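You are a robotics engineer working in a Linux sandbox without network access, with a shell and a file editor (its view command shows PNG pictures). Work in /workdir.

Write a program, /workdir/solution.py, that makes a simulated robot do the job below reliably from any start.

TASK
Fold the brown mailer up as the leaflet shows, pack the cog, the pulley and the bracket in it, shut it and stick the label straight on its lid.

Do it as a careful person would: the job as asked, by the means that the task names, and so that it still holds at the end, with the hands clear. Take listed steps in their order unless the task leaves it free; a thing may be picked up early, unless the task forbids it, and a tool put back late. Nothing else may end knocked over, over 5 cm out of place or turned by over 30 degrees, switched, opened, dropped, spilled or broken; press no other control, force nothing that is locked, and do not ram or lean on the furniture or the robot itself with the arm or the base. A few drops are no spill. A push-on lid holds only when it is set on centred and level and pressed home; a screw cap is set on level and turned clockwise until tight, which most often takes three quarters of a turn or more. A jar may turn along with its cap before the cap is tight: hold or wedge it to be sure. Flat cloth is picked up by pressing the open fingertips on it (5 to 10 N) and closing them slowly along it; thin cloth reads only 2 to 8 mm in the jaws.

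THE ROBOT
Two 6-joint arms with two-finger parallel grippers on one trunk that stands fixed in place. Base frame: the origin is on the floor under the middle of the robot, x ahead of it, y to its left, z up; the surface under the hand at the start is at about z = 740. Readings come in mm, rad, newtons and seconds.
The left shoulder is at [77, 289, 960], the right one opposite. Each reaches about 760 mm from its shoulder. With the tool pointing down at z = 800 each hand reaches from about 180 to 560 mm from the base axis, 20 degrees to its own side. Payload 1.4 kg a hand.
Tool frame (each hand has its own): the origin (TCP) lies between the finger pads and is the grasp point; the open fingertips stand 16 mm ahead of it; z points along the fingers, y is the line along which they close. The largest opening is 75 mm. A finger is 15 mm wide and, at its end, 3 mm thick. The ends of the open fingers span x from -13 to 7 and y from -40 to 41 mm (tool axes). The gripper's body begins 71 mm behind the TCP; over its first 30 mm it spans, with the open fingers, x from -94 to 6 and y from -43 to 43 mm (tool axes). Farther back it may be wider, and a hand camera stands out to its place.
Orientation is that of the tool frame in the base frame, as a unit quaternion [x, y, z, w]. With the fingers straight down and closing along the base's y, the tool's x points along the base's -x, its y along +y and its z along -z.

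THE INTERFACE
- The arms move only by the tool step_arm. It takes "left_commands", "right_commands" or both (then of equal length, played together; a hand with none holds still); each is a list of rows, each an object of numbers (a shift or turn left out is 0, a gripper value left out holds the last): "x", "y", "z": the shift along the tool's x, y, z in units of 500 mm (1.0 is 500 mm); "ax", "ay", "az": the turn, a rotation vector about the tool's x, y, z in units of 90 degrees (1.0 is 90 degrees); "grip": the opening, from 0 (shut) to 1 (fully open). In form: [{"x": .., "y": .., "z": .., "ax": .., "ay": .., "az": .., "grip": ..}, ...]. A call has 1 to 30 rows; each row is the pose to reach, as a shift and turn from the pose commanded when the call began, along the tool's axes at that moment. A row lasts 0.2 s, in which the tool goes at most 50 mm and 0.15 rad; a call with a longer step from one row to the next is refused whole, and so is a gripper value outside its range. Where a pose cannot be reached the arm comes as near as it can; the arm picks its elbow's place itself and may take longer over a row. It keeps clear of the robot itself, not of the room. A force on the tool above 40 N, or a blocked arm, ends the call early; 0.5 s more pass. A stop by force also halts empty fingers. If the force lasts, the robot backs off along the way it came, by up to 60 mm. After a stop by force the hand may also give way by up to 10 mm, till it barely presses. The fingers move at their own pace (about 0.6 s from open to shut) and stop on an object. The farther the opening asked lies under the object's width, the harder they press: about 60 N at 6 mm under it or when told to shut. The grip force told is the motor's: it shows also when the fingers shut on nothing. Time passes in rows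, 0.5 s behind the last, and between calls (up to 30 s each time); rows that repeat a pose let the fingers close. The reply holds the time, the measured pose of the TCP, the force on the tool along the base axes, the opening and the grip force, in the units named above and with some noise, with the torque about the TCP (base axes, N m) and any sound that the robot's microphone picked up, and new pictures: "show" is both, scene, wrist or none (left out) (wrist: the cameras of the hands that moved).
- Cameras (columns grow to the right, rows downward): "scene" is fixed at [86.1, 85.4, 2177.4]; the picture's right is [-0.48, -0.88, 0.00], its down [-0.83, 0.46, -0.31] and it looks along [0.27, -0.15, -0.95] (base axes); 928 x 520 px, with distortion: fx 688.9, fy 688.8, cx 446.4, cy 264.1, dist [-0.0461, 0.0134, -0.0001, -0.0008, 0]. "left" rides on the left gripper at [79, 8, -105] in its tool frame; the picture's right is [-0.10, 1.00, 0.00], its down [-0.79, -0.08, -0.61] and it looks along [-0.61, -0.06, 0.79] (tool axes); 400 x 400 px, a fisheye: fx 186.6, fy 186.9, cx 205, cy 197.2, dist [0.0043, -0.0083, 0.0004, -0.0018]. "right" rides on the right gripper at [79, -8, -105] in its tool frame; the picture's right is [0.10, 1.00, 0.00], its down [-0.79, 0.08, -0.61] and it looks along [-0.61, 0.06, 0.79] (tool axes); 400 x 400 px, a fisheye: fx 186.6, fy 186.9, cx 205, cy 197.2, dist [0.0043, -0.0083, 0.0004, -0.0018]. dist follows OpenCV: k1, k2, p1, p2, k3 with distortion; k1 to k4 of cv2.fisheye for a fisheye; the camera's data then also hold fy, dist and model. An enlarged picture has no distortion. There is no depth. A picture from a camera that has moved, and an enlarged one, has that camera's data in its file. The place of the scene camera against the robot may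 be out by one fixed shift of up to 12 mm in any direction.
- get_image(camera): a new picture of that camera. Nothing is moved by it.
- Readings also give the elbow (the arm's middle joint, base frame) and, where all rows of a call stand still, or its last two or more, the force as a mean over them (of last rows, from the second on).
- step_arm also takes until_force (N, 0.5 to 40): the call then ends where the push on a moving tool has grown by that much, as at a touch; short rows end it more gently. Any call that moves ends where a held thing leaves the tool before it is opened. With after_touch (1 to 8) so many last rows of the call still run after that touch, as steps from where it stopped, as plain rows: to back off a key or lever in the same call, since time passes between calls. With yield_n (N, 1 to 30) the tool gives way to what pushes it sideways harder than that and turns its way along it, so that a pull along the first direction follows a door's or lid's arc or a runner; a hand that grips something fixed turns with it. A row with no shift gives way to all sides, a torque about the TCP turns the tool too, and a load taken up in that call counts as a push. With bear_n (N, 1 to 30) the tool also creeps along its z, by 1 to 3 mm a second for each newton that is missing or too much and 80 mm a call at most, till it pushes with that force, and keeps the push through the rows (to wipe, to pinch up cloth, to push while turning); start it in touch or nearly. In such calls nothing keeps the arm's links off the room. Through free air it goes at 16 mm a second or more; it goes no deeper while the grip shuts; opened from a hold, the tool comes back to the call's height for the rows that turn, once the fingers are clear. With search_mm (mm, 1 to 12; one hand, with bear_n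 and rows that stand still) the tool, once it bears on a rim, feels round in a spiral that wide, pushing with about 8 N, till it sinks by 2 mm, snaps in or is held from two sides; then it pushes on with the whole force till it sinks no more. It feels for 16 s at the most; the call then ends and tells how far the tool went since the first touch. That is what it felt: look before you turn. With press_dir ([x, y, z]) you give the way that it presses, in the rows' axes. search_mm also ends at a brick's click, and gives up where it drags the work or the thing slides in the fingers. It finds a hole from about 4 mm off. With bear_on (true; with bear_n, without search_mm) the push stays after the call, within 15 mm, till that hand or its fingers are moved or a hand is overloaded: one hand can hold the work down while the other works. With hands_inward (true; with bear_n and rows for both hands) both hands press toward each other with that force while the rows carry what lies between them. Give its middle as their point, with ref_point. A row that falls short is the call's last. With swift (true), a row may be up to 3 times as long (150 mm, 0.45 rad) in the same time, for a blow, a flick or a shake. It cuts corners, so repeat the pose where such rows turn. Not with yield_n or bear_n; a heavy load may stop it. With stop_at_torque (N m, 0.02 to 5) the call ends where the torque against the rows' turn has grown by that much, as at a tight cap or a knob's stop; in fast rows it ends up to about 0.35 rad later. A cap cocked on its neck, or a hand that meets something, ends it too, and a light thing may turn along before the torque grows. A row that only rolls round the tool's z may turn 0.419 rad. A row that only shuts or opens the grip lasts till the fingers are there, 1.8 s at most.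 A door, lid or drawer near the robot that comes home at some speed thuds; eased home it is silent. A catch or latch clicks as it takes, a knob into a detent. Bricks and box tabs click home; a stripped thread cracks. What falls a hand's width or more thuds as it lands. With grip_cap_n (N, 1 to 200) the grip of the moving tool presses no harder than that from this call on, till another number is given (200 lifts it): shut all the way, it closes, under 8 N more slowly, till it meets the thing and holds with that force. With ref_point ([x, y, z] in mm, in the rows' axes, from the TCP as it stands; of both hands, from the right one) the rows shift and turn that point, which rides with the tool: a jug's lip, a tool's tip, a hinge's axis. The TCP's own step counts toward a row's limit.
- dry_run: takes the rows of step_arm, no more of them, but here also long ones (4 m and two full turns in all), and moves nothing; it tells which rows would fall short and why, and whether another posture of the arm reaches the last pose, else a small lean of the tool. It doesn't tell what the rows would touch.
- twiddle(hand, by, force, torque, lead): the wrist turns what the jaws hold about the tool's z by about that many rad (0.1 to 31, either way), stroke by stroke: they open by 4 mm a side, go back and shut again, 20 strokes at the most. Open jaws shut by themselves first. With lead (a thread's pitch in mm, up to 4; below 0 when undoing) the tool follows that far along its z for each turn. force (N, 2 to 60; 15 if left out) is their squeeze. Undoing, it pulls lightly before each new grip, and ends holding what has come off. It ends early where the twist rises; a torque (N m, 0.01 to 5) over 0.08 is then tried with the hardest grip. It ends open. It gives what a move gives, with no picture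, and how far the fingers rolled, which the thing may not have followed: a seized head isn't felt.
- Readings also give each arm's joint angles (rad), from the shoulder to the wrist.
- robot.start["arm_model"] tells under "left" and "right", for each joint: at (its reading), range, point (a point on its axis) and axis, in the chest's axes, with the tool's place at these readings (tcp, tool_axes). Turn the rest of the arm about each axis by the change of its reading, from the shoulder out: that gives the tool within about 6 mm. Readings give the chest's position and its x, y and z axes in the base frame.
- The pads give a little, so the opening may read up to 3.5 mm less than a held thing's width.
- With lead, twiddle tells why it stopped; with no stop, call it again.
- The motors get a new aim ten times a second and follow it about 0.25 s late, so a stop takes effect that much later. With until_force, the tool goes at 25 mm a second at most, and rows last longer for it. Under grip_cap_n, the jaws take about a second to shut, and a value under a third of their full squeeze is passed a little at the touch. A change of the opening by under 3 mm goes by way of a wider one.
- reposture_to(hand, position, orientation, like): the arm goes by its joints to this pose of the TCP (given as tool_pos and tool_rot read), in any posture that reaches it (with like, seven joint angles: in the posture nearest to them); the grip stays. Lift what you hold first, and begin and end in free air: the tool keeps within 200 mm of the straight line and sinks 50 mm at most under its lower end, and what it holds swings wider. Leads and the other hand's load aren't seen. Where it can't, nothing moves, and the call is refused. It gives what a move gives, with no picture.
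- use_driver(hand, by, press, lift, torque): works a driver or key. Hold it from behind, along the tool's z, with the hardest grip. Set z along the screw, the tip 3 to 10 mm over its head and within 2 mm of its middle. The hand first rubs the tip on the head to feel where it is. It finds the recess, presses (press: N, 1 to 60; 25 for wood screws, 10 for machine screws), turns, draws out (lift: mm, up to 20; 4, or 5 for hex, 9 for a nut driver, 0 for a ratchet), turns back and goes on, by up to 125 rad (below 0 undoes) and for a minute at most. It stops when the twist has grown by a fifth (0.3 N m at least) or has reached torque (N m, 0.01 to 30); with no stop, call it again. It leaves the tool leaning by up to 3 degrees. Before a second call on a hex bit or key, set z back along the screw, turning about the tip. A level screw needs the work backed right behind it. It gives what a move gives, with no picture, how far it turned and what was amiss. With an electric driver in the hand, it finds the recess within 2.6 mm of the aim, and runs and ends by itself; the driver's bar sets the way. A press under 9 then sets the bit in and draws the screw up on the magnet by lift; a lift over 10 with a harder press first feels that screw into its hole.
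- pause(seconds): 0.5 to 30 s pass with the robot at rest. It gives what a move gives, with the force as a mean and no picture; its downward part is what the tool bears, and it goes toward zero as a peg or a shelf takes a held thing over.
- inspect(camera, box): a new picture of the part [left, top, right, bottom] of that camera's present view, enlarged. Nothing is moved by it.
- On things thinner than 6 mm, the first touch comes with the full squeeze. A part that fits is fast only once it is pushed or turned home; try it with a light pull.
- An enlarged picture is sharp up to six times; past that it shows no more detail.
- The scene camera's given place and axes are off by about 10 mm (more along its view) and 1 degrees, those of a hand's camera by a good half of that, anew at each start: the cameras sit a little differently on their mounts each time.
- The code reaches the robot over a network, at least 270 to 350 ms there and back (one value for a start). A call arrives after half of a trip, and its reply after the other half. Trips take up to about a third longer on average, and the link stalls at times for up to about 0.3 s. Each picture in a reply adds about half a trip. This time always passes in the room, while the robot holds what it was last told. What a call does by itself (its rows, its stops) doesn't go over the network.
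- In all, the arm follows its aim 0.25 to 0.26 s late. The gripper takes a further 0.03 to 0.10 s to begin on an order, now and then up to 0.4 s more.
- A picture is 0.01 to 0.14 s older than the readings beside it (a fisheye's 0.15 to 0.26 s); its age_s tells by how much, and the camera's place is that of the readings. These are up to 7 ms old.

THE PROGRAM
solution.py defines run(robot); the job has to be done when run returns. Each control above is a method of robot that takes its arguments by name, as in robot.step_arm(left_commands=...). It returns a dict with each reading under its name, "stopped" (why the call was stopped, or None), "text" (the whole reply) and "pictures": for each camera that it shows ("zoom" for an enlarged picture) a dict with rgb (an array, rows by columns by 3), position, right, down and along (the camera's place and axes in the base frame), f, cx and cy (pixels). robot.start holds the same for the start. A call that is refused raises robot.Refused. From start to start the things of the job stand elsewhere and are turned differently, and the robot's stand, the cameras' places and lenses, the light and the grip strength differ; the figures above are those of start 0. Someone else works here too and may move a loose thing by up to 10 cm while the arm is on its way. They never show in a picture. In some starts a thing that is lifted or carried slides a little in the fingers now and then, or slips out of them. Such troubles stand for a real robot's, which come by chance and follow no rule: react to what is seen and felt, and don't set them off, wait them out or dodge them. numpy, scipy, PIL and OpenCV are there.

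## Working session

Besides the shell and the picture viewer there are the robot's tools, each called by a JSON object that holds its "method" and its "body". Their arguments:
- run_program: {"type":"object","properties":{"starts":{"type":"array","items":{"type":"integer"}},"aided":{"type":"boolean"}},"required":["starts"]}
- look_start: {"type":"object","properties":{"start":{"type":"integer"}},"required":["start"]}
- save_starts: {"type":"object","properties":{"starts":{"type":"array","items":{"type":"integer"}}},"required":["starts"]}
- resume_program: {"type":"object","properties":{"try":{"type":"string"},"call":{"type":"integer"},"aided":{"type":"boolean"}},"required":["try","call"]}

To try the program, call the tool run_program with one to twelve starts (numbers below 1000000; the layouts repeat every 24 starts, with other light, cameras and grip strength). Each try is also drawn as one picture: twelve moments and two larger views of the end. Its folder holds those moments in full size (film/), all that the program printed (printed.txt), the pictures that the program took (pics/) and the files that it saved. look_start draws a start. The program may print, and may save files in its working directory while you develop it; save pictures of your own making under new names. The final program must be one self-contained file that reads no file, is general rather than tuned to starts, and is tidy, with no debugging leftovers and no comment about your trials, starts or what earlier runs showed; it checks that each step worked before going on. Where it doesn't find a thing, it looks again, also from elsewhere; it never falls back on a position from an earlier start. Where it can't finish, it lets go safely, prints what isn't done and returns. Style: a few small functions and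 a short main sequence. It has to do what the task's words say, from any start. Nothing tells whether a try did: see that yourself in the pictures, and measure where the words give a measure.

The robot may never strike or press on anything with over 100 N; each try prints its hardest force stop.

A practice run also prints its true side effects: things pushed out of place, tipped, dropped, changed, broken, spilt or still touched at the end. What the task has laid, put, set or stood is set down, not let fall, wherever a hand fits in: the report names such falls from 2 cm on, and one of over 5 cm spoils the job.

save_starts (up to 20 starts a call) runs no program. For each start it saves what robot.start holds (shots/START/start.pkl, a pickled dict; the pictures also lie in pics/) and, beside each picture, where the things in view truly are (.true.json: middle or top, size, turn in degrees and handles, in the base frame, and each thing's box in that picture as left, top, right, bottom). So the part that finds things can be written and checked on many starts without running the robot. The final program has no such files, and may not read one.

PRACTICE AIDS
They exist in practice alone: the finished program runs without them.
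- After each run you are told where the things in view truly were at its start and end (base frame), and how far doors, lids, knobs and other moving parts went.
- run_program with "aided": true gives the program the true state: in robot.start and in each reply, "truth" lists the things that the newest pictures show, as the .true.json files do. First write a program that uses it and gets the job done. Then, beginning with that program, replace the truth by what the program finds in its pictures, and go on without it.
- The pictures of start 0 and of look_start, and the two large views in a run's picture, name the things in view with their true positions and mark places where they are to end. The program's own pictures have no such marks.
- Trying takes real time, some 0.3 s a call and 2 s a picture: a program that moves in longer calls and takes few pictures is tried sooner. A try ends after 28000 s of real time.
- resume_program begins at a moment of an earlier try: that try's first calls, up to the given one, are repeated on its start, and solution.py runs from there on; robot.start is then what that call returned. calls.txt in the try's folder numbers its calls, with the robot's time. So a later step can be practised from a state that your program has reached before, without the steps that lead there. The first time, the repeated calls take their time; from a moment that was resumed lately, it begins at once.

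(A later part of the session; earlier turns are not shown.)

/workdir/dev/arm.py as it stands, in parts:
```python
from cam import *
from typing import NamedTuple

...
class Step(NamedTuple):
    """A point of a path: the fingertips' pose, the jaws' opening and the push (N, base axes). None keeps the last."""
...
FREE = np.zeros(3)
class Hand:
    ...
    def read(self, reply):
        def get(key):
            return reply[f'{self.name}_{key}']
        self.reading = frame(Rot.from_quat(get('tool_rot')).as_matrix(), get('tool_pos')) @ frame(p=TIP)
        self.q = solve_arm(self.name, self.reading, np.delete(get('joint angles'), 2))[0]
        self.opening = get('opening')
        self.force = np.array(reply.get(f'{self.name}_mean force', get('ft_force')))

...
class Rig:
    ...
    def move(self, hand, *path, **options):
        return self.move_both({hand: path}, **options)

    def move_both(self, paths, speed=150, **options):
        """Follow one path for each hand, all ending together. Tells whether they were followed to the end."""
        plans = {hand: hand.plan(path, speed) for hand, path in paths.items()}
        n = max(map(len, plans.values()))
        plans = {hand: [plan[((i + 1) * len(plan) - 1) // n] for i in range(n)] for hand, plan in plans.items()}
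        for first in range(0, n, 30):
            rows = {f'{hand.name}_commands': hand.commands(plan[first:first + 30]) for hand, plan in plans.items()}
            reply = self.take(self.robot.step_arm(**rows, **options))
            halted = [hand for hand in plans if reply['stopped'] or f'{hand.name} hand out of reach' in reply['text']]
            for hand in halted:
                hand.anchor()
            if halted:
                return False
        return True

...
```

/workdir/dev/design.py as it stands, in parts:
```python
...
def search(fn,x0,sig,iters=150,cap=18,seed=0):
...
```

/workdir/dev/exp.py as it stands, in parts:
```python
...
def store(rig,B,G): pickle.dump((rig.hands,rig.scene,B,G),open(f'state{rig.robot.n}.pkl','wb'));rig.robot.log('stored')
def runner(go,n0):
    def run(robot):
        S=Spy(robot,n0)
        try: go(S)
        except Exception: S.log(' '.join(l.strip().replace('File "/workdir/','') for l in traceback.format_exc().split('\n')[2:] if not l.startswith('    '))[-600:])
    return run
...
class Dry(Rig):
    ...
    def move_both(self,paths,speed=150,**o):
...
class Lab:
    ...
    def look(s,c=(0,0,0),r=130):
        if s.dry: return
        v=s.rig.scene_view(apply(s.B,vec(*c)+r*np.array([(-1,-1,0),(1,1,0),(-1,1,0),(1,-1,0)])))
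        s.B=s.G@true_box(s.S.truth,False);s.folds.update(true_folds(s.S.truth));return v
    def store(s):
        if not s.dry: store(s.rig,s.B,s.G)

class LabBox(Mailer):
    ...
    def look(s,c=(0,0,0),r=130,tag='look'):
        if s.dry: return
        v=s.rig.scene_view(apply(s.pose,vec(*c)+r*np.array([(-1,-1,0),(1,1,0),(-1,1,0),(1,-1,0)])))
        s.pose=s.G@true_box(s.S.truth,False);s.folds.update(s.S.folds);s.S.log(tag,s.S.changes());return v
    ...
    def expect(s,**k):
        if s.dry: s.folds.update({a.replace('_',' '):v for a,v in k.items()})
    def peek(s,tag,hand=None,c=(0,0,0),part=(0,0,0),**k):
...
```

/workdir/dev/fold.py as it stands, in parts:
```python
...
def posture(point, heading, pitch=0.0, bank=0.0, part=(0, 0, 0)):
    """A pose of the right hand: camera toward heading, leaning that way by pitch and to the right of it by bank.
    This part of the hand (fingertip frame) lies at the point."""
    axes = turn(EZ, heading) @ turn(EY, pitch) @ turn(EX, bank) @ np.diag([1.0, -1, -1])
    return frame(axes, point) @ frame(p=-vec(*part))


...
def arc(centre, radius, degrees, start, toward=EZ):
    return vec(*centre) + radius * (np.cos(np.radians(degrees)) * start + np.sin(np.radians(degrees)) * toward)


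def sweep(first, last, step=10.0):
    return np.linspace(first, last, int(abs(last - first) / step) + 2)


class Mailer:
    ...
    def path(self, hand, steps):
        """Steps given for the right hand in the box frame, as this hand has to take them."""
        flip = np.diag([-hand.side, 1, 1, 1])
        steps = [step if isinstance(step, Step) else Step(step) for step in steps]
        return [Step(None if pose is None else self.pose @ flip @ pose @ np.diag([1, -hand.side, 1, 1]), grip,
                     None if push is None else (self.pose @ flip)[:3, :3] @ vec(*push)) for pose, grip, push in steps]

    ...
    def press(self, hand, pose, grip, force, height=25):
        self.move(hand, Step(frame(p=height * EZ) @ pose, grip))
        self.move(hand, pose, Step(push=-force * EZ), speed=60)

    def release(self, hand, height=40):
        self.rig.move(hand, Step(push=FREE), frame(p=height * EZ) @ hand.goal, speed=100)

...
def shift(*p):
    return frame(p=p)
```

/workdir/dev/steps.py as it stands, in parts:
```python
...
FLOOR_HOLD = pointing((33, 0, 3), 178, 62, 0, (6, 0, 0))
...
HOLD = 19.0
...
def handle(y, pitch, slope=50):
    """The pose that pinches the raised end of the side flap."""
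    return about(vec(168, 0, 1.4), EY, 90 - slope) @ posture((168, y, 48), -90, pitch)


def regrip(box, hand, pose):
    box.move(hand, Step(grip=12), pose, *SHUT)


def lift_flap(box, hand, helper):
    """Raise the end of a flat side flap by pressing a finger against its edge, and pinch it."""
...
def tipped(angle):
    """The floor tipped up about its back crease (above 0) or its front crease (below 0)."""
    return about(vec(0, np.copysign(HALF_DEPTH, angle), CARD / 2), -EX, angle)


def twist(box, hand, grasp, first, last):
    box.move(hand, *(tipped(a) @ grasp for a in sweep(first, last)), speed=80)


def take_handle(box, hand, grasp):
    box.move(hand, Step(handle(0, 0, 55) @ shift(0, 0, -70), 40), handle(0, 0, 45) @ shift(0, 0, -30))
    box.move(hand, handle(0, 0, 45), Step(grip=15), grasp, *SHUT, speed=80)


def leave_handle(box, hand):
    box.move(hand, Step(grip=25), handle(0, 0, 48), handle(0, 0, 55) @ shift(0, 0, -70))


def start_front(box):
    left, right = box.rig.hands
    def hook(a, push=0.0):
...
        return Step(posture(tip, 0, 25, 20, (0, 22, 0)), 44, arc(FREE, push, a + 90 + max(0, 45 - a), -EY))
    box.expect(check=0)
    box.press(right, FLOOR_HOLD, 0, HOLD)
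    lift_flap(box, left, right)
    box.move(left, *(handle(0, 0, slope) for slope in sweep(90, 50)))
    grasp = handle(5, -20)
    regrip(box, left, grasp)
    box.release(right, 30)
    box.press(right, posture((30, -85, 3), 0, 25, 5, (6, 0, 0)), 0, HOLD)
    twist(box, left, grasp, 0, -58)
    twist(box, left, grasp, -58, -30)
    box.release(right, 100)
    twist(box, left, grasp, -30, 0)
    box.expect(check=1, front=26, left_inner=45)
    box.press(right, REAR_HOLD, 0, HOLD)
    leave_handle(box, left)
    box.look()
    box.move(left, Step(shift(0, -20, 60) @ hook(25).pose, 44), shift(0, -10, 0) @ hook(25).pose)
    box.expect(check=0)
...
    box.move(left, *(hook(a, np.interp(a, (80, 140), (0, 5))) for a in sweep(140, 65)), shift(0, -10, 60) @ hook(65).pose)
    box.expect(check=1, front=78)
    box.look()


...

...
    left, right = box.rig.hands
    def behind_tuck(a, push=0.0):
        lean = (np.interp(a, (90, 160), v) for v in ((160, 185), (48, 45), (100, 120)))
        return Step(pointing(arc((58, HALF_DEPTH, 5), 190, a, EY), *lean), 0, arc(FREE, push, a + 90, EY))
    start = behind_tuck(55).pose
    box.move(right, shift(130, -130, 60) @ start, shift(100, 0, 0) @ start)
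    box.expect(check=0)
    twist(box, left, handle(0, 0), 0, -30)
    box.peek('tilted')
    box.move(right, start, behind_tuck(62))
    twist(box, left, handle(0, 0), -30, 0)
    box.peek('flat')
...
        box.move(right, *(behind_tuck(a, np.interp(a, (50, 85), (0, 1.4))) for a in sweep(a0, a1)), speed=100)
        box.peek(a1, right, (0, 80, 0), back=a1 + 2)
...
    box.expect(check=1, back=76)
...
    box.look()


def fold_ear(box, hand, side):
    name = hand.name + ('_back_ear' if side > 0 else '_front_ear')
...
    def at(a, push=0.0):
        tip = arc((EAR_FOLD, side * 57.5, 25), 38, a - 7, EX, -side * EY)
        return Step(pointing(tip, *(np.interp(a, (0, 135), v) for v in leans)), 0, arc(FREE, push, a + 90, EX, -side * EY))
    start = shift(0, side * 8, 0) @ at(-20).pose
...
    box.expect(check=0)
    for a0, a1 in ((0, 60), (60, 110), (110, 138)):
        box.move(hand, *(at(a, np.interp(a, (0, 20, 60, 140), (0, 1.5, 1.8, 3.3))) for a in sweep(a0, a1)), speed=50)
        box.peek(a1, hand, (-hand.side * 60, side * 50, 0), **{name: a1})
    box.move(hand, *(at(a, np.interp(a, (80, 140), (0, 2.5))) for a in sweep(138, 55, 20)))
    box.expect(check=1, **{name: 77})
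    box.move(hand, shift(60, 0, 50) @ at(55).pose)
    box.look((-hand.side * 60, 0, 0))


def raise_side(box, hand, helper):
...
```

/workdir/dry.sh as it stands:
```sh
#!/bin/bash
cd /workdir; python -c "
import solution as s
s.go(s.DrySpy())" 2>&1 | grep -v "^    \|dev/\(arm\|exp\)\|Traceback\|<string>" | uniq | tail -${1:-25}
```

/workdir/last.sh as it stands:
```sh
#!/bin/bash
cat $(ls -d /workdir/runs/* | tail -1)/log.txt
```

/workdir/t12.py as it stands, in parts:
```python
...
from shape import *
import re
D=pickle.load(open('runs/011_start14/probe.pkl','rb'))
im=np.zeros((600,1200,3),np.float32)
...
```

```bash
cd /workdir; ./last.sh
```

```text
#420 look 
#440 look LI=40 LT=1 front=26
#443 hook 55 -9 35 | 57 -8 39 | F 2.3 -5.4 6.2 | LFE=-7 RFE=-7 front=138
#445 look LFE=-1 RFE=-1 front=73
#445 stored
#460 back LFE=1 LI=48 Y=-6 Z=6 back=43 tilt=6
#464 look LI=40 Z=0 back=34 front=59 tilt=0 yaw=-91
#466 stored
#469 tilted LI=47 X=360 Z=26 tilt=30
#472 flat LI=50 LO=3 LT=3 X=365 Z=14 lid=3 tilt=6
#474 100 58 19 192 | 59 15 188 | F -0.6 2.2 0.5 | Z=12 lid=6
#476 130 58 -71 151 | 59 -73 148 | F 1.2 0.1 1.4 | LI=49 LO=0 LT=1 Z=1 tilt=0
#478 136 58 -85 137 | 60 -90 132 | F -0.3 -0.5 0.1 | 
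#480 142 58 -98 122 | 59 -101 118 | F 0.7 -1.2 1.3 | LBE=-2 lid=10
#483 look RBE=-1 lid=1
#483 stored
#487 look LI=40 back=73
#487 stored
#490 60 113 27 25 | 111 25 27 | F 1.6 2.4 -0.7 | LBE=64 back=81
#492 110 81 20 25 | 77 27 32 | F 1.9 -0.6 -0.1 | LBE=115 back=70
#494 138 65 29 25 | 61 42 35 | F 1.6 -1.6 0.6 | LBE=140 back=56
#497 look LBE=74 back=59
#500 60 113 -27 25 | 114 -30 24 | F 1.3 -2.6 0.8 | LFE=51 front=85
#502 110 81 -20 25 | 78 -29 25 | F 0.5 0.2 0.6 | LFE=122 front=76
#504 138 65 -29 25 | 66 -35 25 | F 4.0 2.0 2.3 | LFE=138 LI=47 front=65
#507 look LFE=74 LI=40
#507 stored
#512 look lid=-2
#515 60 113 27 25 | 112 24 24 | F 1.8 2.9 -0.3 | RBE=64 back=78
#517 110 81 20 25 | 76 26 30 | F 1.1 -1.3 -1.4 | RBE=116 back=68
#519 138 65 29 25 | 61 41 33 | F 1.0 -0.7 0.6 | RBE=142 back=56
#522 look RBE=75 back=58
#525 60 113 -27 25 | 113 -28 24 | F 2.0 -0.3 -0.2 | RFE=56 front=85
#527 110 81 -20 25 | 78 -27 25 | F 2.3 -0.0 0.8 | RFE=122 front=76
#529 138 65 -29 25 | 59 -41 24 | F 1.3 0.0 1.4 | RFE=151 front=63
#532 look RFE=80
#532 stored
#540 raised 81 0 120 | 85 1 112 | F 1.9 -1.2 -5.7 | RBE=87 RFE=87 RI=23 RO=86
#542 look RFE=80 RI=35 RO=42 RT=2
#542 stored
#545 up 52 -0 95 | 53 -0 94 | F 1.7 -1.5 1.3 | RBE=90 RFE=90 RI=59 RO=90 RT=8
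#547 90 48 0 78 | 50 0 77 | F -0.3 1.3 0.9 | RBE=89 RI=80 RO=89 RT=13
#549 120 52 0 54 | 55 -0 51 | F 1.3 -1.0 0.3 | RBE=87 RFE=88 RI=114 RO=87
#551 150 65 0 36 | 64 1 38 | F 0.5 -1.4 2.2 | RBE=90 RFE=90 RI=134 RO=90
#552 STOPPED stopped in row 2 (right hand): the held thing left the tool; the commanded pose is now the measured one
#553 172 80 2 36 | 80 2 36 | F -1.0 0.9 -0.5 | RI=124 RT=44 Y=-8
#554 STOPPED stopped in row 2 (right hand): the held thing left the tool; the commanded pose is now the measured one
#555 180 85 3 34 | 85 3 34 | F -0.6 1.0 0.2 | RI=123 RT=56 Y=-6
#557 squeezed 8.4 90 3 34 | 90 3 34 | F -0.0 -0.0 -0.0 | RT=58
#559 look RBE=75 RFE=80 RI=72 RO=51 RT=30 X=363 Y=-10
#559 stored
```

```bash
cd /workdir; python - <<'E'
s=open('dev/steps.py').read()
i=s.index("def start_front");j=s.index("def overbend_back")
s=s[:i]+'''def start_walls(box):
    left, right = box.rig.hands
    box.expect(check=0)
    box.press(right, FLOOR_HOLD, 0, HOLD)
    lift_flap(box, left, right)
    box.move(left, *(handle(0, 0, slope) for slope in sweep(90, 50)))
    grasp = handle(5, -20)
    regrip(box, left, grasp)
    box.release(right, 30)
    box.press(right, posture((30, -85, 3), 0, 25, 5, (6, 0, 0)), 0, HOLD)
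    twist(box, left, grasp, 0, -58)
    twist(box, left, grasp, -58, -30)
    box.release(right, 100)
    twist(box, left, grasp, -30, 0)
    box.press(right, posture((55, 113, 3), 0, 35, 0, (6, 0, 0)), 0, HOLD, 60)
    regrip(box, left, handle(-20, 38))
    for grasp, first, top, rest, then in ((handle(-20, 38), 0, 60, 30, handle(-20, 80)), (handle(-20, 80), 30, 88, 46, handle(0, 20))):
        twist(box, left, grasp, first, top)
        twist(box, left, grasp, top, rest)
        regrip(box, left, tipped(rest) @ then)
    box.release(right, 20)
    box.move(right, posture((220, 113, 60), 0, 35, 0), shift(190, 0, 150) @ FLOOR_HOLD)
    twist(box, left, handle(0, 20), 46, -4)
    box.peek('back', back=40, front=26, left_inner=45, check=1)


def overbend_front(box):
    left, right = box.rig.hands
    def hook(a, push=0.0):
        tip = arc(arc((55, -HALF_DEPTH, 0), WALL, a, -EY), -13, max(a, 70), -EY)
        return Step(posture(tip, 0, 25, 20, (0, 22, 0)), 44, arc(FREE, push, a + 90 + max(0, 45 - a), -EY))
    box.press(right, REAR_HOLD, 0, HOLD, 60)
    leave_handle(box, left)
    box.look()
    box.move(left, Step(shift(0, -20, 60) @ hook(25).pose, 44), shift(0, -10, 0) @ hook(25).pose)
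    box.expect(check=0)
    box.move(left, *(hook(a, np.interp(a, (25, 58, 140), (0, 4, 6.5))) for a in sweep(25, 140)), speed=60)
    box.peek('hook', left, part=(0, 22, 0), front=140)
    box.move(left, hook(146, 9), speed=60)
    box.peek('hook', left, part=(0, 22, 0))
    box.move(left, *(hook(a, np.interp(a, (80, 140), (0, 5))) for a in sweep(140, 68)), shift(0, -3, 60) @ hook(68).pose)
    box.expect(check=1, front=76)
    box.look()
    take_handle(box, left, handle(0, 0))
    box.release(right, 100)


'''+s[j:]
s=s.replace("side * 57.5, 25), 38","side * 55.5, 23), 38").replace("0, arc(FREE, push, a + 90, EX, -side * EY))","0, arc(-EZ * push * np.interp(a, (70, 130), (0, 0.8)), push, a + 90, EX, -side * EY))")
s=s.replace("((0, 60), (60, 110), (110, 138))","((0, 110), (110, 142))").replace("sweep(138, 55, 20)","sweep(142, 55, 20)")
open('dev/steps.py','w').write(s)
s=open('dev/arm.py').read()
s=s.replace('''        for first in range(0, n, 30):
            rows''','''        first = 0
        while first < n:
            rows''').replace('''            if halted:
                return False
''','''            if halted and not (loose and 'left the tool' in (reply['stopped'] or '')):
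                return False
            first += int(re.search(r'row (\\d+)', reply['stopped'])[1]) if halted else 30
''').replace("def move_both(self, paths, speed=150, **options)","def move_both(self, paths, speed=150, loose=False, **options)").replace("from typing","import re\nfrom typing")
open('dev/arm.py','w').write(s)
E
cat > solution.py <<'E'
import sys; sys.path.insert(0,'/workdir/dev')
from exp import *
def go(S):
    m=LabBox(S,'/workdir/runs/026_start14/state419.pkl');L,R=m.rig.hands
    m.look()
    for f in (start_walls,overbend_front,overbend_back): f(m);m.store()
    m.press(R,FLOOR_HOLD,0,15,90);leave_handle(m,L);m.look();m.store()
    fold_ear(m,L,1);fold_ear(m,L,-1);m.store()
    m.release(R,90);m.move(R,shift(150,0,90)@FLOOR_HOLD);m.press(L,FLOOR_HOLD,0,HOLD,90);m.look()
    fold_ear(m,R,1);fold_ear(m,R,-1);m.store()
    raise_side(m,R,L);m.store()
run=runner(go,419)
E
./dry.sh | grep -v "^peek"
```

```text
overbend_front:86 ['arms 9 f-3 body']
overbend_front:88 ['arms 5 f-2 body']
overbend_front:90 ['arms 9 f-3 body']
fold_ear:126 ['card -1 l:body~left wing']
fold_ear:126 ['card -1 r:body~right wing']
fold_ear:126 ['margin 0.03']
```

```bash
cd /workdir; cat solution.py; for f in kin box cam arm calib fold steps; do echo "#### $f"; wc -l dev/$f.py; done; cat dev/arm.py dev/fold.py
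```

```text
import sys; sys.path.insert(0,'/workdir/dev')
from exp import *
def go(S):
    m=LabBox(S,'/workdir/runs/026_start14/state419.pkl');L,R=m.rig.hands
    m.look()
    for f in (start_walls,overbend_front,overbend_back): f(m);m.store()
    m.press(R,FLOOR_HOLD,0,15,90);leave_handle(m,L);m.look();m.store()
    fold_ear(m,L,1);fold_ear(m,L,-1);m.store()
    m.release(R,90);m.move(R,shift(150,0,90)@FLOOR_HOLD);m.press(L,FLOOR_HOLD,0,HOLD,90);m.look()
    fold_ear(m,R,1);fold_ear(m,R,-1);m.store()
    raise_side(m,R,L);m.store()
run=runner(go,419)
#### kin
113 dev/kin.py
#### box
82 dev/box.py
#### cam
128 dev/cam.py
#### arm
185 dev/arm.py
#### calib
77 dev/calib.py
#### fold
62 dev/fold.py
#### steps
167 dev/steps.py
from cam import *
import re
from typing import NamedTuple

# ---------------------------------------------------------------- the arms
OPEN = 75.0
STIFFNESS = vec(80, 80, 80, 10, 10, 10)             # N m a radian
FRICTION = vec(.004, .007, .004, .004, .004, .004)  # rad by which a joint trails its command
# Prior spread of an arm's errors: its base, joint zeros, sag under gravity, play, and the camera's mount.
ERROR_SPREAD = np.array([[4, 4, 4, .012, .015, .012], [.012, .012, .012, .04, .03, .03],
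                         [0, .001, .001, .005, .005, 0], [0, 0, 0, .002, .002, 0], [6, 6, 8, .008, .008, .008]])


class Failed(Exception):
    """A step that could not be brought about."""


def gravity_torques(hand, q):
    points, axes, tips = chain(hand, q)
    centres = np.array([points[0], (points[1] + points[2]) / 2, (points[2] + points[3]) / 2, points[4], points[5],
                        apply(tips, (-44, 0, -85))])
    weights = vec(0, 1.47, 0.98, 0.47, 0.4, 0.75) * 9.81e-3
    arms = np.array([weights[j:] @ (centres[j:] - points[j]) for j in range(6)])
    return arms[:, 0] * axes[:, 1] - arms[:, 1] * axes[:, 0]


def true_tips(hand, q, errors, load=None):
    """Where the fingertips really are when the motors read q."""
    load = gravity_torques(hand, q) if load is None else load
    foot = frame(p=(60, 300 * SIDE[hand], 900))
    bent = q + errors[1] + errors[2] * load + errors[3] * np.tanh(load / 0.1)
    return foot @ nudge(errors[0]) @ inverse(foot) @ chain(hand, bent)[2]


class Step(NamedTuple):
    """A point of a path: the fingertips' pose, the jaws' opening and the push (N, base axes). None keeps the last."""
    pose: np.ndarray = None
    grip: float = None
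    push: np.ndarray = None


FREE = np.zeros(3)


class Hand:
    """One arm: its calibration, its last command and its last readings. Poses are those of the fingertips."""

    def __init__(self, name, start):
        self.name, self.side = name, SIDE[name]
        self.errors = np.zeros_like(ERROR_SPREAD)
        self.friction = FRICTION
        self.read(start)
        self.mount = inverse(self.reading) @ View(start['pictures'][name]).pose
        self.grip = self.opening
        self.anchor()

    def read(self, reply):
        def get(key):
            return reply[f'{self.name}_{key}']
        self.reading = frame(Rot.from_quat(get('tool_rot')).as_matrix(), get('tool_pos')) @ frame(p=TIP)
        self.q = solve_arm(self.name, self.reading, np.delete(get('joint angles'), 2))[0]
        self.opening = get('opening')
        self.force = np.array(reply.get(f'{self.name}_mean force', get('ft_force')))

    def anchor(self, q=None):
        self.goal_q = self.command_q = self.q if q is None else q
        self.push, self.lead = FREE, np.zeros(6)

    @property
    def pose(self):
        return true_tips(self.name, self.q, self.errors)

    @property
    def goal(self):
        return true_tips(self.name, self.goal_q, self.errors)

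    @property
    def camera(self):
        return self.pose @ self.mount @ nudge(self.errors[4])

    def joints(self, T, q=None):
        """The motor angles at which the fingertips really are at T, and their margin to the joints' ends."""
        if q is None:
            q = solve_arm(self.name, T)[0]
        for _ in range(2):
            q, margin = solve_arm(self.name, chain(self.name, q)[2] @ inverse(true_tips(self.name, q, self.errors)) @ T, q)
        return q, margin

    def margin(self, *poses):
        return min(self.joints(T)[1] for T in poses)

    def plan(self, path, speed):
        """One (motor angles, opening, push) a row along a path of steps, at this speed (mm a second)."""
        rows, now, q = [], Step(self.goal, self.grip, self.push), self.goal_q
        for to in path:
            to = Step(*(a if b is None else b for a, b in zip(now, to if isinstance(to, Step) else Step(to))))
            strain = np.linalg.norm(to.push - now.push)
            angle = np.linalg.norm(rotvec(now.pose[:3, :3].T @ to.pose[:3, :3])) + 0.025 * strain
            length = np.linalg.norm(to.pose[:3, 3] - now.pose[:3, 3]) + 2 * strain
            n = int(max(max(length, 80 * angle) / (0.2 * speed), angle / 0.12, abs(to.grip - now.grip) / min(25, 0.2 * speed))) + 1
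            for t in np.arange(1, n + 1) / n:
                q, margin = self.joints(blend(now.pose, to.pose, t), q)
                if margin < -0.02:
                    raise Failed(f'the {self.name} arm cannot reach {np.round(to.pose[:3, 3])} {q.round(2)}')
                rows.append(np.r_[q, now.grip + t * (to.grip - now.grip), now.push + t * (to.push - now.push)])
            now = to
        return rows

    def advance(self, row):
        """Take up a planned row. The command runs ahead of it by the joints' friction and by their give under the push."""
        q, self.grip, self.push = row[:6], row[6], row[7:]
        self.lead = np.clip(self.lead + 3 * (q - self.goal_q), -self.friction, self.friction)
        points, axes, tips = chain(self.name, q)
        give = self.push @ jacobian(points, axes, tips[:3, 3])[:3] / 1000 / STIFFNESS
        self.goal_q, self.command_q = q, np.clip(q + self.lead + give, Q_LOW + 0.005, Q_HIGH - 0.005)

    def commands(self, rows):
        def tcp():
            return chain(self.name, self.command_q)[2] @ frame(p=-TIP)
        origin, commands = inverse(tcp()), []
        for row in rows:
            jaws = {} if row[6] == self.grip else {'grip': float(np.clip(row[6] / OPEN, 0, 1))}
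            self.advance(row)
            T = origin @ tcp()
            values = [*T[:3, 3] / 500, *rotvec(T[:3, :3]) / (np.pi / 2)]
            commands.append(dict(zip(('x', 'y', 'z', 'ax', 'ay', 'az'), map(float, values)), **jaws))
        return commands


class Rig:
    """The robot with both hands and the scene camera, in the frame of the table."""

    def __init__(self, robot):
        self.robot = robot
        self.left, self.right = self.hands = [Hand(name, robot.start) for name in HANDS]
        self.scene = View(robot.start['pictures']['scene'])

    def take(self, reply):
        for hand in self.hands:
            hand.read(reply)
        return reply

    def move(self, hand, *path, **options):
        return self.move_both({hand: path}, **options)

    def move_both(self, paths, speed=150, loose=False, **options):
        """Follow one path for each hand, all ending together. Tells whether they were followed to the end."""
        plans = {hand: hand.plan(path, speed) for hand, path in paths.items()}
        n = max(map(len, plans.values()))
        plans = {hand: [plan[((i + 1) * len(plan) - 1) // n] for i in range(n)] for hand, plan in plans.items()}
        first = 0
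        while first < n:
            rows = {f'{hand.name}_commands': hand.commands(plan[first:first + 30]) for hand, plan in plans.items()}
            reply = self.take(self.robot.step_arm(**rows, **options))
            halted = [hand for hand in plans if reply['stopped'] or f'{hand.name} hand out of reach' in reply['text']]
            for hand in halted:
                hand.anchor()
            if halted and not (loose and 'left the tool' in (reply['stopped'] or '')):
                return False
            first += int(re.search(r'row (\d+)', reply['stopped'])[1]) if halted else 30
        return True

    def jump(self, hand, T):
        """Go through free air by the joints."""
        q = hand.joints(T)[0]
        tcp = chain(hand.name, q)[2] @ frame(p=-TIP)
        self.take(self.robot.reposture_to(hand=hand.name, position=tcp[:3, 3].tolist(),
                                          orientation=Rot.from_matrix(tcp[:3, :3]).as_quat().tolist(),
                                          like=np.insert(q, 2, 0).tolist()))
        hand.anchor(q)

    def wait(self, seconds=0.5):
        self.take(self.robot.pause(seconds=seconds))

    def hand_view(self, hand):
        return View(self.robot.get_image(camera=hand.name)['pictures'][hand.name], hand.camera)

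    def scene_view(self, points=None):
        """A picture from the scene camera, enlarged to these points if any are given."""
        if points is None:
            return View(self.robot.get_image(camera='scene')['pictures']['scene'], self.scene.pose)
        pixels, size = self.scene.project(points), vec(*self.scene.rgb.shape[1::-1])
        low, high = np.clip(pixels.min(0), 0, size - 20), np.clip(pixels.max(0), 20, size)
        picture = self.robot.inspect(camera='scene', box=[int(v) for v in (*low, *high)])['pictures']['zoom']
        return View(picture, self.scene.pose)
from calib import *

# ---------------------------------------------------------------- handling the mailer
def posture(point, heading, pitch=0.0, bank=0.0, part=(0, 0, 0)):
    """A pose of the right hand: camera toward heading, leaning that way by pitch and to the right of it by bank.
    This part of the hand (fingertip frame) lies at the point."""
    axes = turn(EZ, heading) @ turn(EY, pitch) @ turn(EX, bank) @ np.diag([1.0, -1, -1])
    return frame(axes, point) @ frame(p=-vec(*part))


def pointing(point, azimuth, dip, roll, part=(0, 0, 0)):
    """A pose of the right hand: fingers toward azimuth, dipping by dip, the camera rolled from below toward the left."""
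    axes = turn(EZ, azimuth) @ turn(EY, dip) @ turn(EX, roll) @ aim(EX, -EZ)
    return frame(axes, point) @ frame(p=-vec(*part))


def arc(centre, radius, degrees, start, toward=EZ):
    return vec(*centre) + radius * (np.cos(np.radians(degrees)) * start + np.sin(np.radians(degrees)) * toward)


def sweep(first, last, step=10.0):
    return np.linspace(first, last, int(abs(last - first) / step) + 2)


class Mailer:
    def __init__(self, rig, pose):
        self.rig, self.pose, self.folds = rig, pose, {}

    def path(self, hand, steps):
        """Steps given for the right hand in the box frame, as this hand has to take them."""
        flip = np.diag([-hand.side, 1, 1, 1])
        steps = [step if isinstance(step, Step) else Step(step) for step in steps]
        return [Step(None if pose is None else self.pose @ flip @ pose @ np.diag([1, -hand.side, 1, 1]), grip,
                     None if push is None else (self.pose @ flip)[:3, :3] @ vec(*push)) for pose, grip, push in steps]

    def move(self, hand, *steps, **options):
        return self.rig.move(hand, *self.path(hand, steps), **options)

    def move_both(self, paths, **options):
        return self.rig.move_both({hand: self.path(hand, steps) for hand, steps in paths.items()}, **options)

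    def press(self, hand, pose, grip, force, height=25):
        self.move(hand, Step(frame(p=height * EZ) @ pose, grip))
        self.move(hand, pose, Step(push=-force * EZ), speed=60)

    def release(self, hand, height=40):
        self.rig.move(hand, Step(push=FREE), frame(p=height * EZ) @ hand.goal, speed=100)

    def slide(self, target, spots, force=9.0):
        """Press both hands on these spots (box frame) and slide the blank toward a pose."""
        start, hands = self.pose, self.rig.hands
        def step(hand, t, height=2.0, press=force):
            at, ahead = (apply(blend(start, target, u), (*spots[hand], height)) for u in (t, t + 0.01))
            return Step(frame(aim((0.25, -0.3 * hand.side, -1), (-1, hand.side, 0)), at), 0.0, press * (0.55 * unit(ahead - at) - EZ))
        self.rig.move_both({hand: [step(hand, 0, 30, 0)] for hand in hands})
        self.rig.move_both({hand: [step(hand, 0, press=0), Step(push=-force * EZ), *(step(hand, t) for t in np.linspace(0, 1, 7)),
                                   Step(push=-force * EZ), Step(push=FREE), step(hand, 1, 30, 0)] for hand in hands}, speed=50)
        self.pose = target


def shift(*p):
    return frame(p=p)
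```

```bash
cd /workdir; cat dev/steps.py dev/exp.py; cat dry.sh last.sh
```

```text
from fold import *

FLOOR_HOLD = pointing((33, 0, 3), 178, 62, 0, (6, 0, 0))
REAR_HOLD = pointing((44, 28, 3), 190, 62, 0, (6, 0, 0))
FLAP_HOLD = posture((157, 0, 3), -90, 0, -30)
HOLD = 19.0
SHUT = (Step(grip=0), Step(), Step())


def handle(y, pitch, slope=50):
    """The pose that pinches the raised end of the side flap."""
    return about(vec(168, 0, 1.4), EY, 90 - slope) @ posture((168, y, 48), -90, pitch)


def regrip(box, hand, pose):
    box.move(hand, Step(grip=12), pose, *SHUT)


def lift_flap(box, hand, helper):
    """Raise the end of a flat side flap by pressing a finger against its edge, and pinch it."""
    def edge(angle, radius):
        return posture(arc((166, 0, 0), radius, angle, EX), -90, 0, -6, (0, -25, 0))
    box.move(hand, Step(posture((220, 0, 80), -90), 50), edge(15, 82))
    box.move(hand, edge(0, 77), Step(push=(0, 0, -2)), edge(0, 69.5), speed=40)
    box.move_both({hand: [Step(push=(-9, 0, -2))], helper: [Step(push=(-4, 0, -HOLD))]}, speed=40)
    box.move(hand, *(Step(edge(a, 69.5), push=-arc(FREE, 9 * min(1, (75 - a) / 40), max(0, a - 10), EX))
                     for a in sweep(5, 55)), speed=60)
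    box.move_both({hand: [Step(edge(70, 62), push=(-2, 0, 0)), edge(88, 52), Step(handle(0, 0, 90), 12, FREE), *SHUT],
                   helper: [Step(push=-HOLD * EZ)]}, speed=60)


def tipped(angle):
    """The floor tipped up about its back crease (above 0) or its front crease (below 0)."""
    return about(vec(0, np.copysign(HALF_DEPTH, angle), CARD / 2), -EX, angle)


def twist(box, hand, grasp, first, last):
    box.move(hand, *(tipped(a) @ grasp for a in sweep(first, last)), speed=80)


def take_handle(box, hand, grasp):
    box.move(hand, Step(handle(0, 0, 55) @ shift(0, 0, -70), 40), handle(0, 0, 45) @ shift(0, 0, -30))
    box.move(hand, handle(0, 0, 45), Step(grip=15), grasp, *SHUT, speed=80)


def leave_handle(box, hand):
    box.move(hand, Step(grip=25), handle(0, 0, 48), handle(0, 0, 55) @ shift(0, 0, -70))


def start_walls(box):
    left, right = box.rig.hands
    box.expect(check=0)
    box.press(right, FLOOR_HOLD, 0, HOLD)
    lift_flap(box, left, right)
    box.move(left, *(handle(0, 0, slope) for slope in sweep(90, 50)))
    grasp = handle(5, -20)
    regrip(box, left, grasp)
    box.release(right, 30)
    box.press(right, posture((30, -85, 3), 0, 25, 5, (6, 0, 0)), 0, HOLD)
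    twist(box, left, grasp, 0, -58)
    twist(box, left, grasp, -58, -30)
    box.release(right, 100)
    twist(box, left, grasp, -30, 0)
    box.press(right, posture((55, 113, 3), 0, 35, 0, (6, 0, 0)), 0, HOLD, 60)
    regrip(box, left, handle(-20, 38))
    for grasp, first, top, rest, then in ((handle(-20, 38), 0, 60, 30, handle(-20, 80)), (handle(-20, 80), 30, 88, 46, handle(0, 20))):
        twist(box, left, grasp, first, top)
        twist(box, left, grasp, top, rest)
        regrip(box, left, tipped(rest) @ then)
    box.release(right, 20)
    box.move(right, posture((220, 113, 60), 0, 35, 0), shift(190, 0, 150) @ FLOOR_HOLD)
    twist(box, left, handle(0, 20), 46, -4)
    box.peek('back', back=40, front=26, left_inner=45, check=1)


def overbend_front(box):
    left, right = box.rig.hands
    def hook(a, push=0.0):
        tip = arc(arc((55, -HALF_DEPTH, 0), WALL, a, -EY), -13, max(a, 70), -EY)
        return Step(posture(tip, 0, 25, 20, (0, 22, 0)), 44, arc(FREE, push, a + 90 + max(0, 45 - a), -EY))
    box.press(right, REAR_HOLD, 0, HOLD, 60)
    leave_handle(box, left)
    box.look()
    box.move(left, Step(shift(0, -20, 60) @ hook(25).pose, 44), shift(0, -10, 0) @ hook(25).pose)
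    box.expect(check=0)
    box.move(left, *(hook(a, np.interp(a, (25, 58, 140), (0, 4, 6.5))) for a in sweep(25, 140)), speed=60)
    box.peek('hook', left, part=(0, 22, 0), front=140)
    box.move(left, hook(146, 9), speed=60)
    box.peek('hook', left, part=(0, 22, 0))
    box.move(left, *(hook(a, np.interp(a, (80, 140), (0, 5))) for a in sweep(140, 68)), shift(0, -3, 60) @ hook(68).pose)
    box.expect(check=1, front=76)
    box.look()
    take_handle(box, left, handle(0, 0))
    box.release(right, 100)


def overbend_back(box, top=142):
    left, right = box.rig.hands
    def behind_tuck(a, push=0.0):
        lean = (np.interp(a, (90, 160), v) for v in ((160, 185), (48, 45), (100, 120)))
        return Step(pointing(arc((58, HALF_DEPTH, 5), 190, a, EY), *lean), 0, arc(FREE, push, a + 90, EY))
    start = behind_tuck(55).pose
    box.move(right, shift(130, -130, 60) @ start, shift(100, 0, 0) @ start)
    box.expect(check=0)
    twist(box, left, handle(0, 0), 0, -30)
    box.peek('tilted')
    box.move(right, start, behind_tuck(62))
    twist(box, left, handle(0, 0), -30, 0)
    box.peek('flat')
    for a0, a1 in ((62, 100), (100, 130), (130, 136), (136, top)):
        box.move(right, *(behind_tuck(a, np.interp(a, (50, 85), (0, 1.4))) for a in sweep(a0, a1)), speed=100)
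        box.peek(a1, right, (0, 80, 0), back=a1 + 2)
    box.move(right, *(behind_tuck(a) for a in sweep(top, 62)))
    box.expect(check=1, back=76)
    box.move(right, shift(100, 0, 20) @ behind_tuck(62).pose, shift(190, 0, 150) @ FLOOR_HOLD)
    box.look()


def fold_ear(box, hand, side):
    name = hand.name + ('_back_ear' if side > 0 else '_front_ear')
    leans = ((174, 165), (35, 38), (-32, -35)) if side > 0 else ((162, 180), (36, 45), (-35, -20))
    def at(a, push=0.0):
        tip = arc((EAR_FOLD, side * 55.5, 23), 38, a - 7, EX, -side * EY)
        return Step(pointing(tip, *(np.interp(a, (0, 135), v) for v in leans)), 0, arc(-EZ * push * np.interp(a, (70, 130), (0, 0.8)), push, a + 90, EX, -side * EY))
    start = shift(0, side * 8, 0) @ at(-20).pose
    box.move(hand, Step(shift(60, 0, 40) @ start @ frame(turn(EZ, 15)), 0), shift(30, 0, 10) @ start, start)
    box.expect(check=0)
    for a0, a1 in ((0, 110), (110, 142)):
        box.move(hand, *(at(a, np.interp(a, (0, 20, 60, 140), (0, 1.5, 1.8, 3.3))) for a in sweep(a0, a1)), speed=50)
        box.peek(a1, hand, (-hand.side * 60, side * 50, 0), **{name: a1})
    box.move(hand, *(at(a, np.interp(a, (80, 140), (0, 2.5))) for a in sweep(142, 55, 20)))
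    box.expect(check=1, **{name: 77})
    box.move(hand, shift(60, 0, 50) @ at(55).pose)
    box.look((-hand.side * 60, 0, 0))


def raise_side(box, hand, helper):
    box.expect(check=0)
    lift_flap(box, hand, helper)
    def carried(a):
        return shift(*arc((HALF_LENGTH - 168, 0, 0), 74.8, a, EX)) @ handle(0, 20, 90 + max(0, a - 50) / 2)
    regrip(box, hand, carried(0))
    box.move(hand, *map(carried, sweep(0, 88)), speed=80)
    box.peek('raised', hand, (-hand.side * 80, 0, 0), **{hand.name + '_outer': 88, hand.name + '_inner': 20})
    box.move(hand, *map(carried, sweep(88, 50)), Step(grip=30), shift(0, 0, 40) @ carried(50))
    box.expect(**{hand.name + '_outer': 48, hand.name + '_inner': 40})
    box.look((-hand.side * 60, 0, 0))


def roll_side(box, hand):
    def straddle(x, z, opening, tilt, push=FREE):
        return Step(about(vec(x, 0, z), EX, 25) @ posture((x, 0, z), -90, 0, -tilt, (0, opening / 2, 0)), opening, vec(*push))
    def over(x, z, tilt, push):
        return straddle(x, z, (95 - x) / np.cos(np.radians(tilt)), tilt, push)
    box.move(hand, straddle(175, 150, 60, 20), straddle(165, 100, 60, 40))
    box.move(hand, *(straddle(*arc(arc((HALF_LENGTH, 0, 1.4), 74.8, a, EX), 45, a + np.interp(a, (48, 90), (36, 66)), EX)[::2], 60, 40)
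                     for a in sweep(48, 90)), speed=60)
    n = hand.name
    box.peek('up', hand, (-hand.side * 80, 0, 0), (0, 30, 0), **{n + '_outer': 90, n + '_inner': 70, n + '_back_ear': 90, n + '_front_ear': 90})
    for x, z, tilt, push, a in ((48, 78, 25, (0, 0, -2.5), 90), (52, 54, 10, (0, 0, -2.5), 120), (65, 36, 0, (0, 0, -2), 150), (80, 27, 0, (0, 0, -1), 172), (85, 26, 0, FREE, 180)):
        step = over(x, z, tilt, push)
        box.move(hand, step, speed=40)
        box.peek(a, hand, (-hand.side * 80, 0, 0), (0, step.grip / 2, 0), **{n + '_top': a - 90, n + '_inner': 90})
    box.move(hand, Step(grip=5), Step(), Step())
    box.peek(f'squeezed {hand.opening}', hand, (-hand.side * 80, 0, 0))
    box.move(hand, Step(grip=30), straddle(75, 95, 30, 0), speed=80)
    box.look((-hand.side * 60, 0, 0))
from shape import *
from steps import *
import traceback
def restore(S,path):
    rig=Rig.__new__(Rig);rig.robot=S
    rig.hands,rig.scene,B,G=pickle.load(open(path,'rb'));rig.left,rig.right=rig.hands
    for h in rig.hands:
        if not hasattr(h,'goal_q'): h.friction=FRICTION;h.anchor(h.command_q)
    return rig,B,G
def store(rig,B,G): pickle.dump((rig.hands,rig.scene,B,G),open(f'state{rig.robot.n}.pkl','wb'));rig.robot.log('stored')
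def runner(go,n0):
    def run(robot):
        S=Spy(robot,n0)
        try: go(S)
        except Exception: S.log(' '.join(l.strip().replace('File "/workdir/','') for l in traceback.format_exc().split('\n')[2:] if not l.startswith('    '))[-600:])
    return run
def gap(rig):
    g=arm_gap(*[parts(h.name,h.q,h.opening) for h in rig.hands]);return f'gap {g[0]:.0f} {g[1]}/{g[2]}'
def body_gap(ps):
    A,n=cloud([p for p in ps if p[0] not in('upper','elbow')]);d=np.maximum(A[:,0]-162,A[:,2]-860);k=d.argmin();return d[k],n[k]
def table_gap(ps):
    A,n=cloud([p for p in ps if p[0][:3] not in('upp','elb')]);d=A[:,2]-TABLE+5*np.isin(n,('f+0','f-0'));k=d.argmin();return d[k],n[k]
def both_gaps(ps,pc):
    w=lambda P:[p for p in P if p[0] in('l4','j5','fore')];a=arm_gap(*map(w,pc))
    return [arm_gap(*ps),arm_gap(*pc)+('cmd',),(a[0]-20,a[1],a[2],'cmd')]
class Dry(Rig):
    """offline: follows goals exactly, reports clearances"""
    def move_both(self,paths,speed=150,**o):
        import inspect
        fr=[f for f in inspect.stack() if 'exp.py' not in f.filename and 'arm.py' not in f.filename and f.function not in ('move','move_both','press','release')][0]
        plans={h:h.plan(p,max(speed,100)) for h,p in paths.items()};n=max(map(len,plans.values()))
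        g=(99,);b=(99,);t=(99,);c=(99,);m=9
        for i in range(n):
            for h,p in plans.items(): h.advance(p[((i+1)*len(p)-1)//n]);h.q=h.goal_q;h.opening=h.grip;m=min(m,(h.command_q-Q_LOW).min(),(Q_HIGH-h.command_q).min())
            if i%2 and i<n-1: continue
            ps=[parts(h.name,h.q,h.grip) for h in self.hands];pc=[parts(h.name,h.command_q,h.grip) for h in self.hands]
            g=min(g,*both_gaps(ps,pc));b=min(b,*map(body_gap,pc));t=min(t,*[table_gap(parts(h.name,h.q,h.grip,h.goal)) for h in self.hands])
            if self.box.folds.get('check',1): c=min(c,self.box.card_gap(paths))
        w=[f'{k} {v[0]:.0f} {" ".join(v[1:])}' for k,v,l in (('arms',g,10),('body',b,8),('table',t,1),('card',c,5)) if v[0]<l]+([f'margin {m:.2f}'] if m<.08 else [])
        if w: print(f'{fr.function}:{fr.lineno}',w)
        return True
    def jump(self,h,T):
        q,m=h.joints(T);assert m>0,'jump unreachable';h.q=q;h.anchor(q)
    def wait(self,s=0): pass
    def scene_view(self,p=None): pass
    def hand_view(self,h): pass
class DrySpy:
    n=0;dry=True;truth=[]
    def log(s,*a): pass
    def state(s): return ''
    changes=state
class Lab:
    def __init__(s,S,path):
        s.S=S;s.rig,s.B,s.G=restore(S,path);s.dry=isinstance(S,DrySpy);s.folds={}
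        if s.dry: s.rig.__class__=Dry
    def P(s,p,z=-EZ,x=-EY,o=(0,0,0)): return s.B@frame(aim(z,x),p)@frame(p=-np.array(o,float))
    def F(s,*f): return s.B[:3,:3]@vec(*f)
    def rep(s,tag,h,o=(0,0,0)):
        I=inverse(s.B);f=lambda v:' '.join(f'{x:.0f}' for x in v)
        s.S.log(tag,'goal',f(apply(I@h.goal,o)),'| is',f(apply(I@h.pose,o)),'| F',' '.join(f'{x:.1f}' for x in h.force@s.B[:3,:3]),'|',s.S.state())
    def look(s,c=(0,0,0),r=130):
        if s.dry: return
        v=s.rig.scene_view(apply(s.B,vec(*c)+r*np.array([(-1,-1,0),(1,1,0),(-1,1,0),(1,-1,0)])))
        s.B=s.G@true_box(s.S.truth,False);s.folds.update(true_folds(s.S.truth));return v
    def store(s):
        if not s.dry: store(s.rig,s.B,s.G)

class LabBox(Mailer):
    def __init__(s,S,path):
        s.S=S;s.rig,s.pose,s.G=restore(S,path);s.dry=isinstance(S,DrySpy);s.folds={}
        if isinstance(s.G,tuple): s.G,s.folds=s.G
        if s.dry: s.rig.__class__=Dry;s.rig.box=s
        else: S.folds={**s.folds,**S.folds};S.folds.pop('check',0);S.changes()
    def rep(s,tag,h,part=(0,0,0)):
        I=np.diag([-h.side,1,1,1])@inverse(s.pose);f=lambda v:' '.join(f'{x:.0f}' for x in v);o=vec(*part)*(1,-h.side,1)
        s.S.log(tag,f(apply(I@h.goal,o)),'|',f(apply(I@h.pose,o)),'| F',' '.join(f'{x:.1f}' for x in I[:3,:3]@h.force),'|',s.S.changes())
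    def look(s,c=(0,0,0),r=130,tag='look'):
        if s.dry: return
        v=s.rig.scene_view(apply(s.pose,vec(*c)+r*np.array([(-1,-1,0),(1,1,0),(-1,1,0),(1,-1,0)])))
        s.pose=s.G@true_box(s.S.truth,False);s.folds.update(s.S.folds);s.S.log(tag,s.S.changes());return v
    def store(s):
        if not s.dry: store(s.rig,s.pose,(s.G,s.folds))
    def card_gap(s,hands):
        out=[(99,)]
        for h in hands:
            ps=[p for p in parts(h.name,h.q,h.grip,h.goal) if p[0] not in('f+0','f-0','f+1','f-1')]
            out+=[(d,h.name[0]+':'+n) for d,n in panel_gaps(ps,s.pose,s.folds)]
        return min(out)
    def expect(s,**k):
        if s.dry: s.folds.update({a.replace('_',' '):v for a,v in k.items()})
    def peek(s,tag,hand=None,c=(0,0,0),part=(0,0,0),**k):
        if s.dry:
            s.expect(**k);g=s.card_gap(s.rig.hands)
            if k and g[0]<5: print('peek',tag,f'{g[0]:.0f}',g[1])
            return
        s.rig.scene_view(apply(s.pose,vec(*c)+130*np.array([(-1,-1,0),(1,1,0),(-1,1,0),(1,-1,0)])))
        if hand: s.rep(tag,hand,part)
        else: s.S.log(tag,s.S.changes())
#!/bin/bash
cd /workdir; python -c "
import solution as s
s.go(s.DrySpy())" 2>&1 | grep -v "^    \|dev/\(arm\|exp\)\|Traceback\|<string>" | uniq | tail -${1:-25}
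#!/bin/bash
cat $(ls -d /workdir/runs/* | tail -1)/log.txt
```

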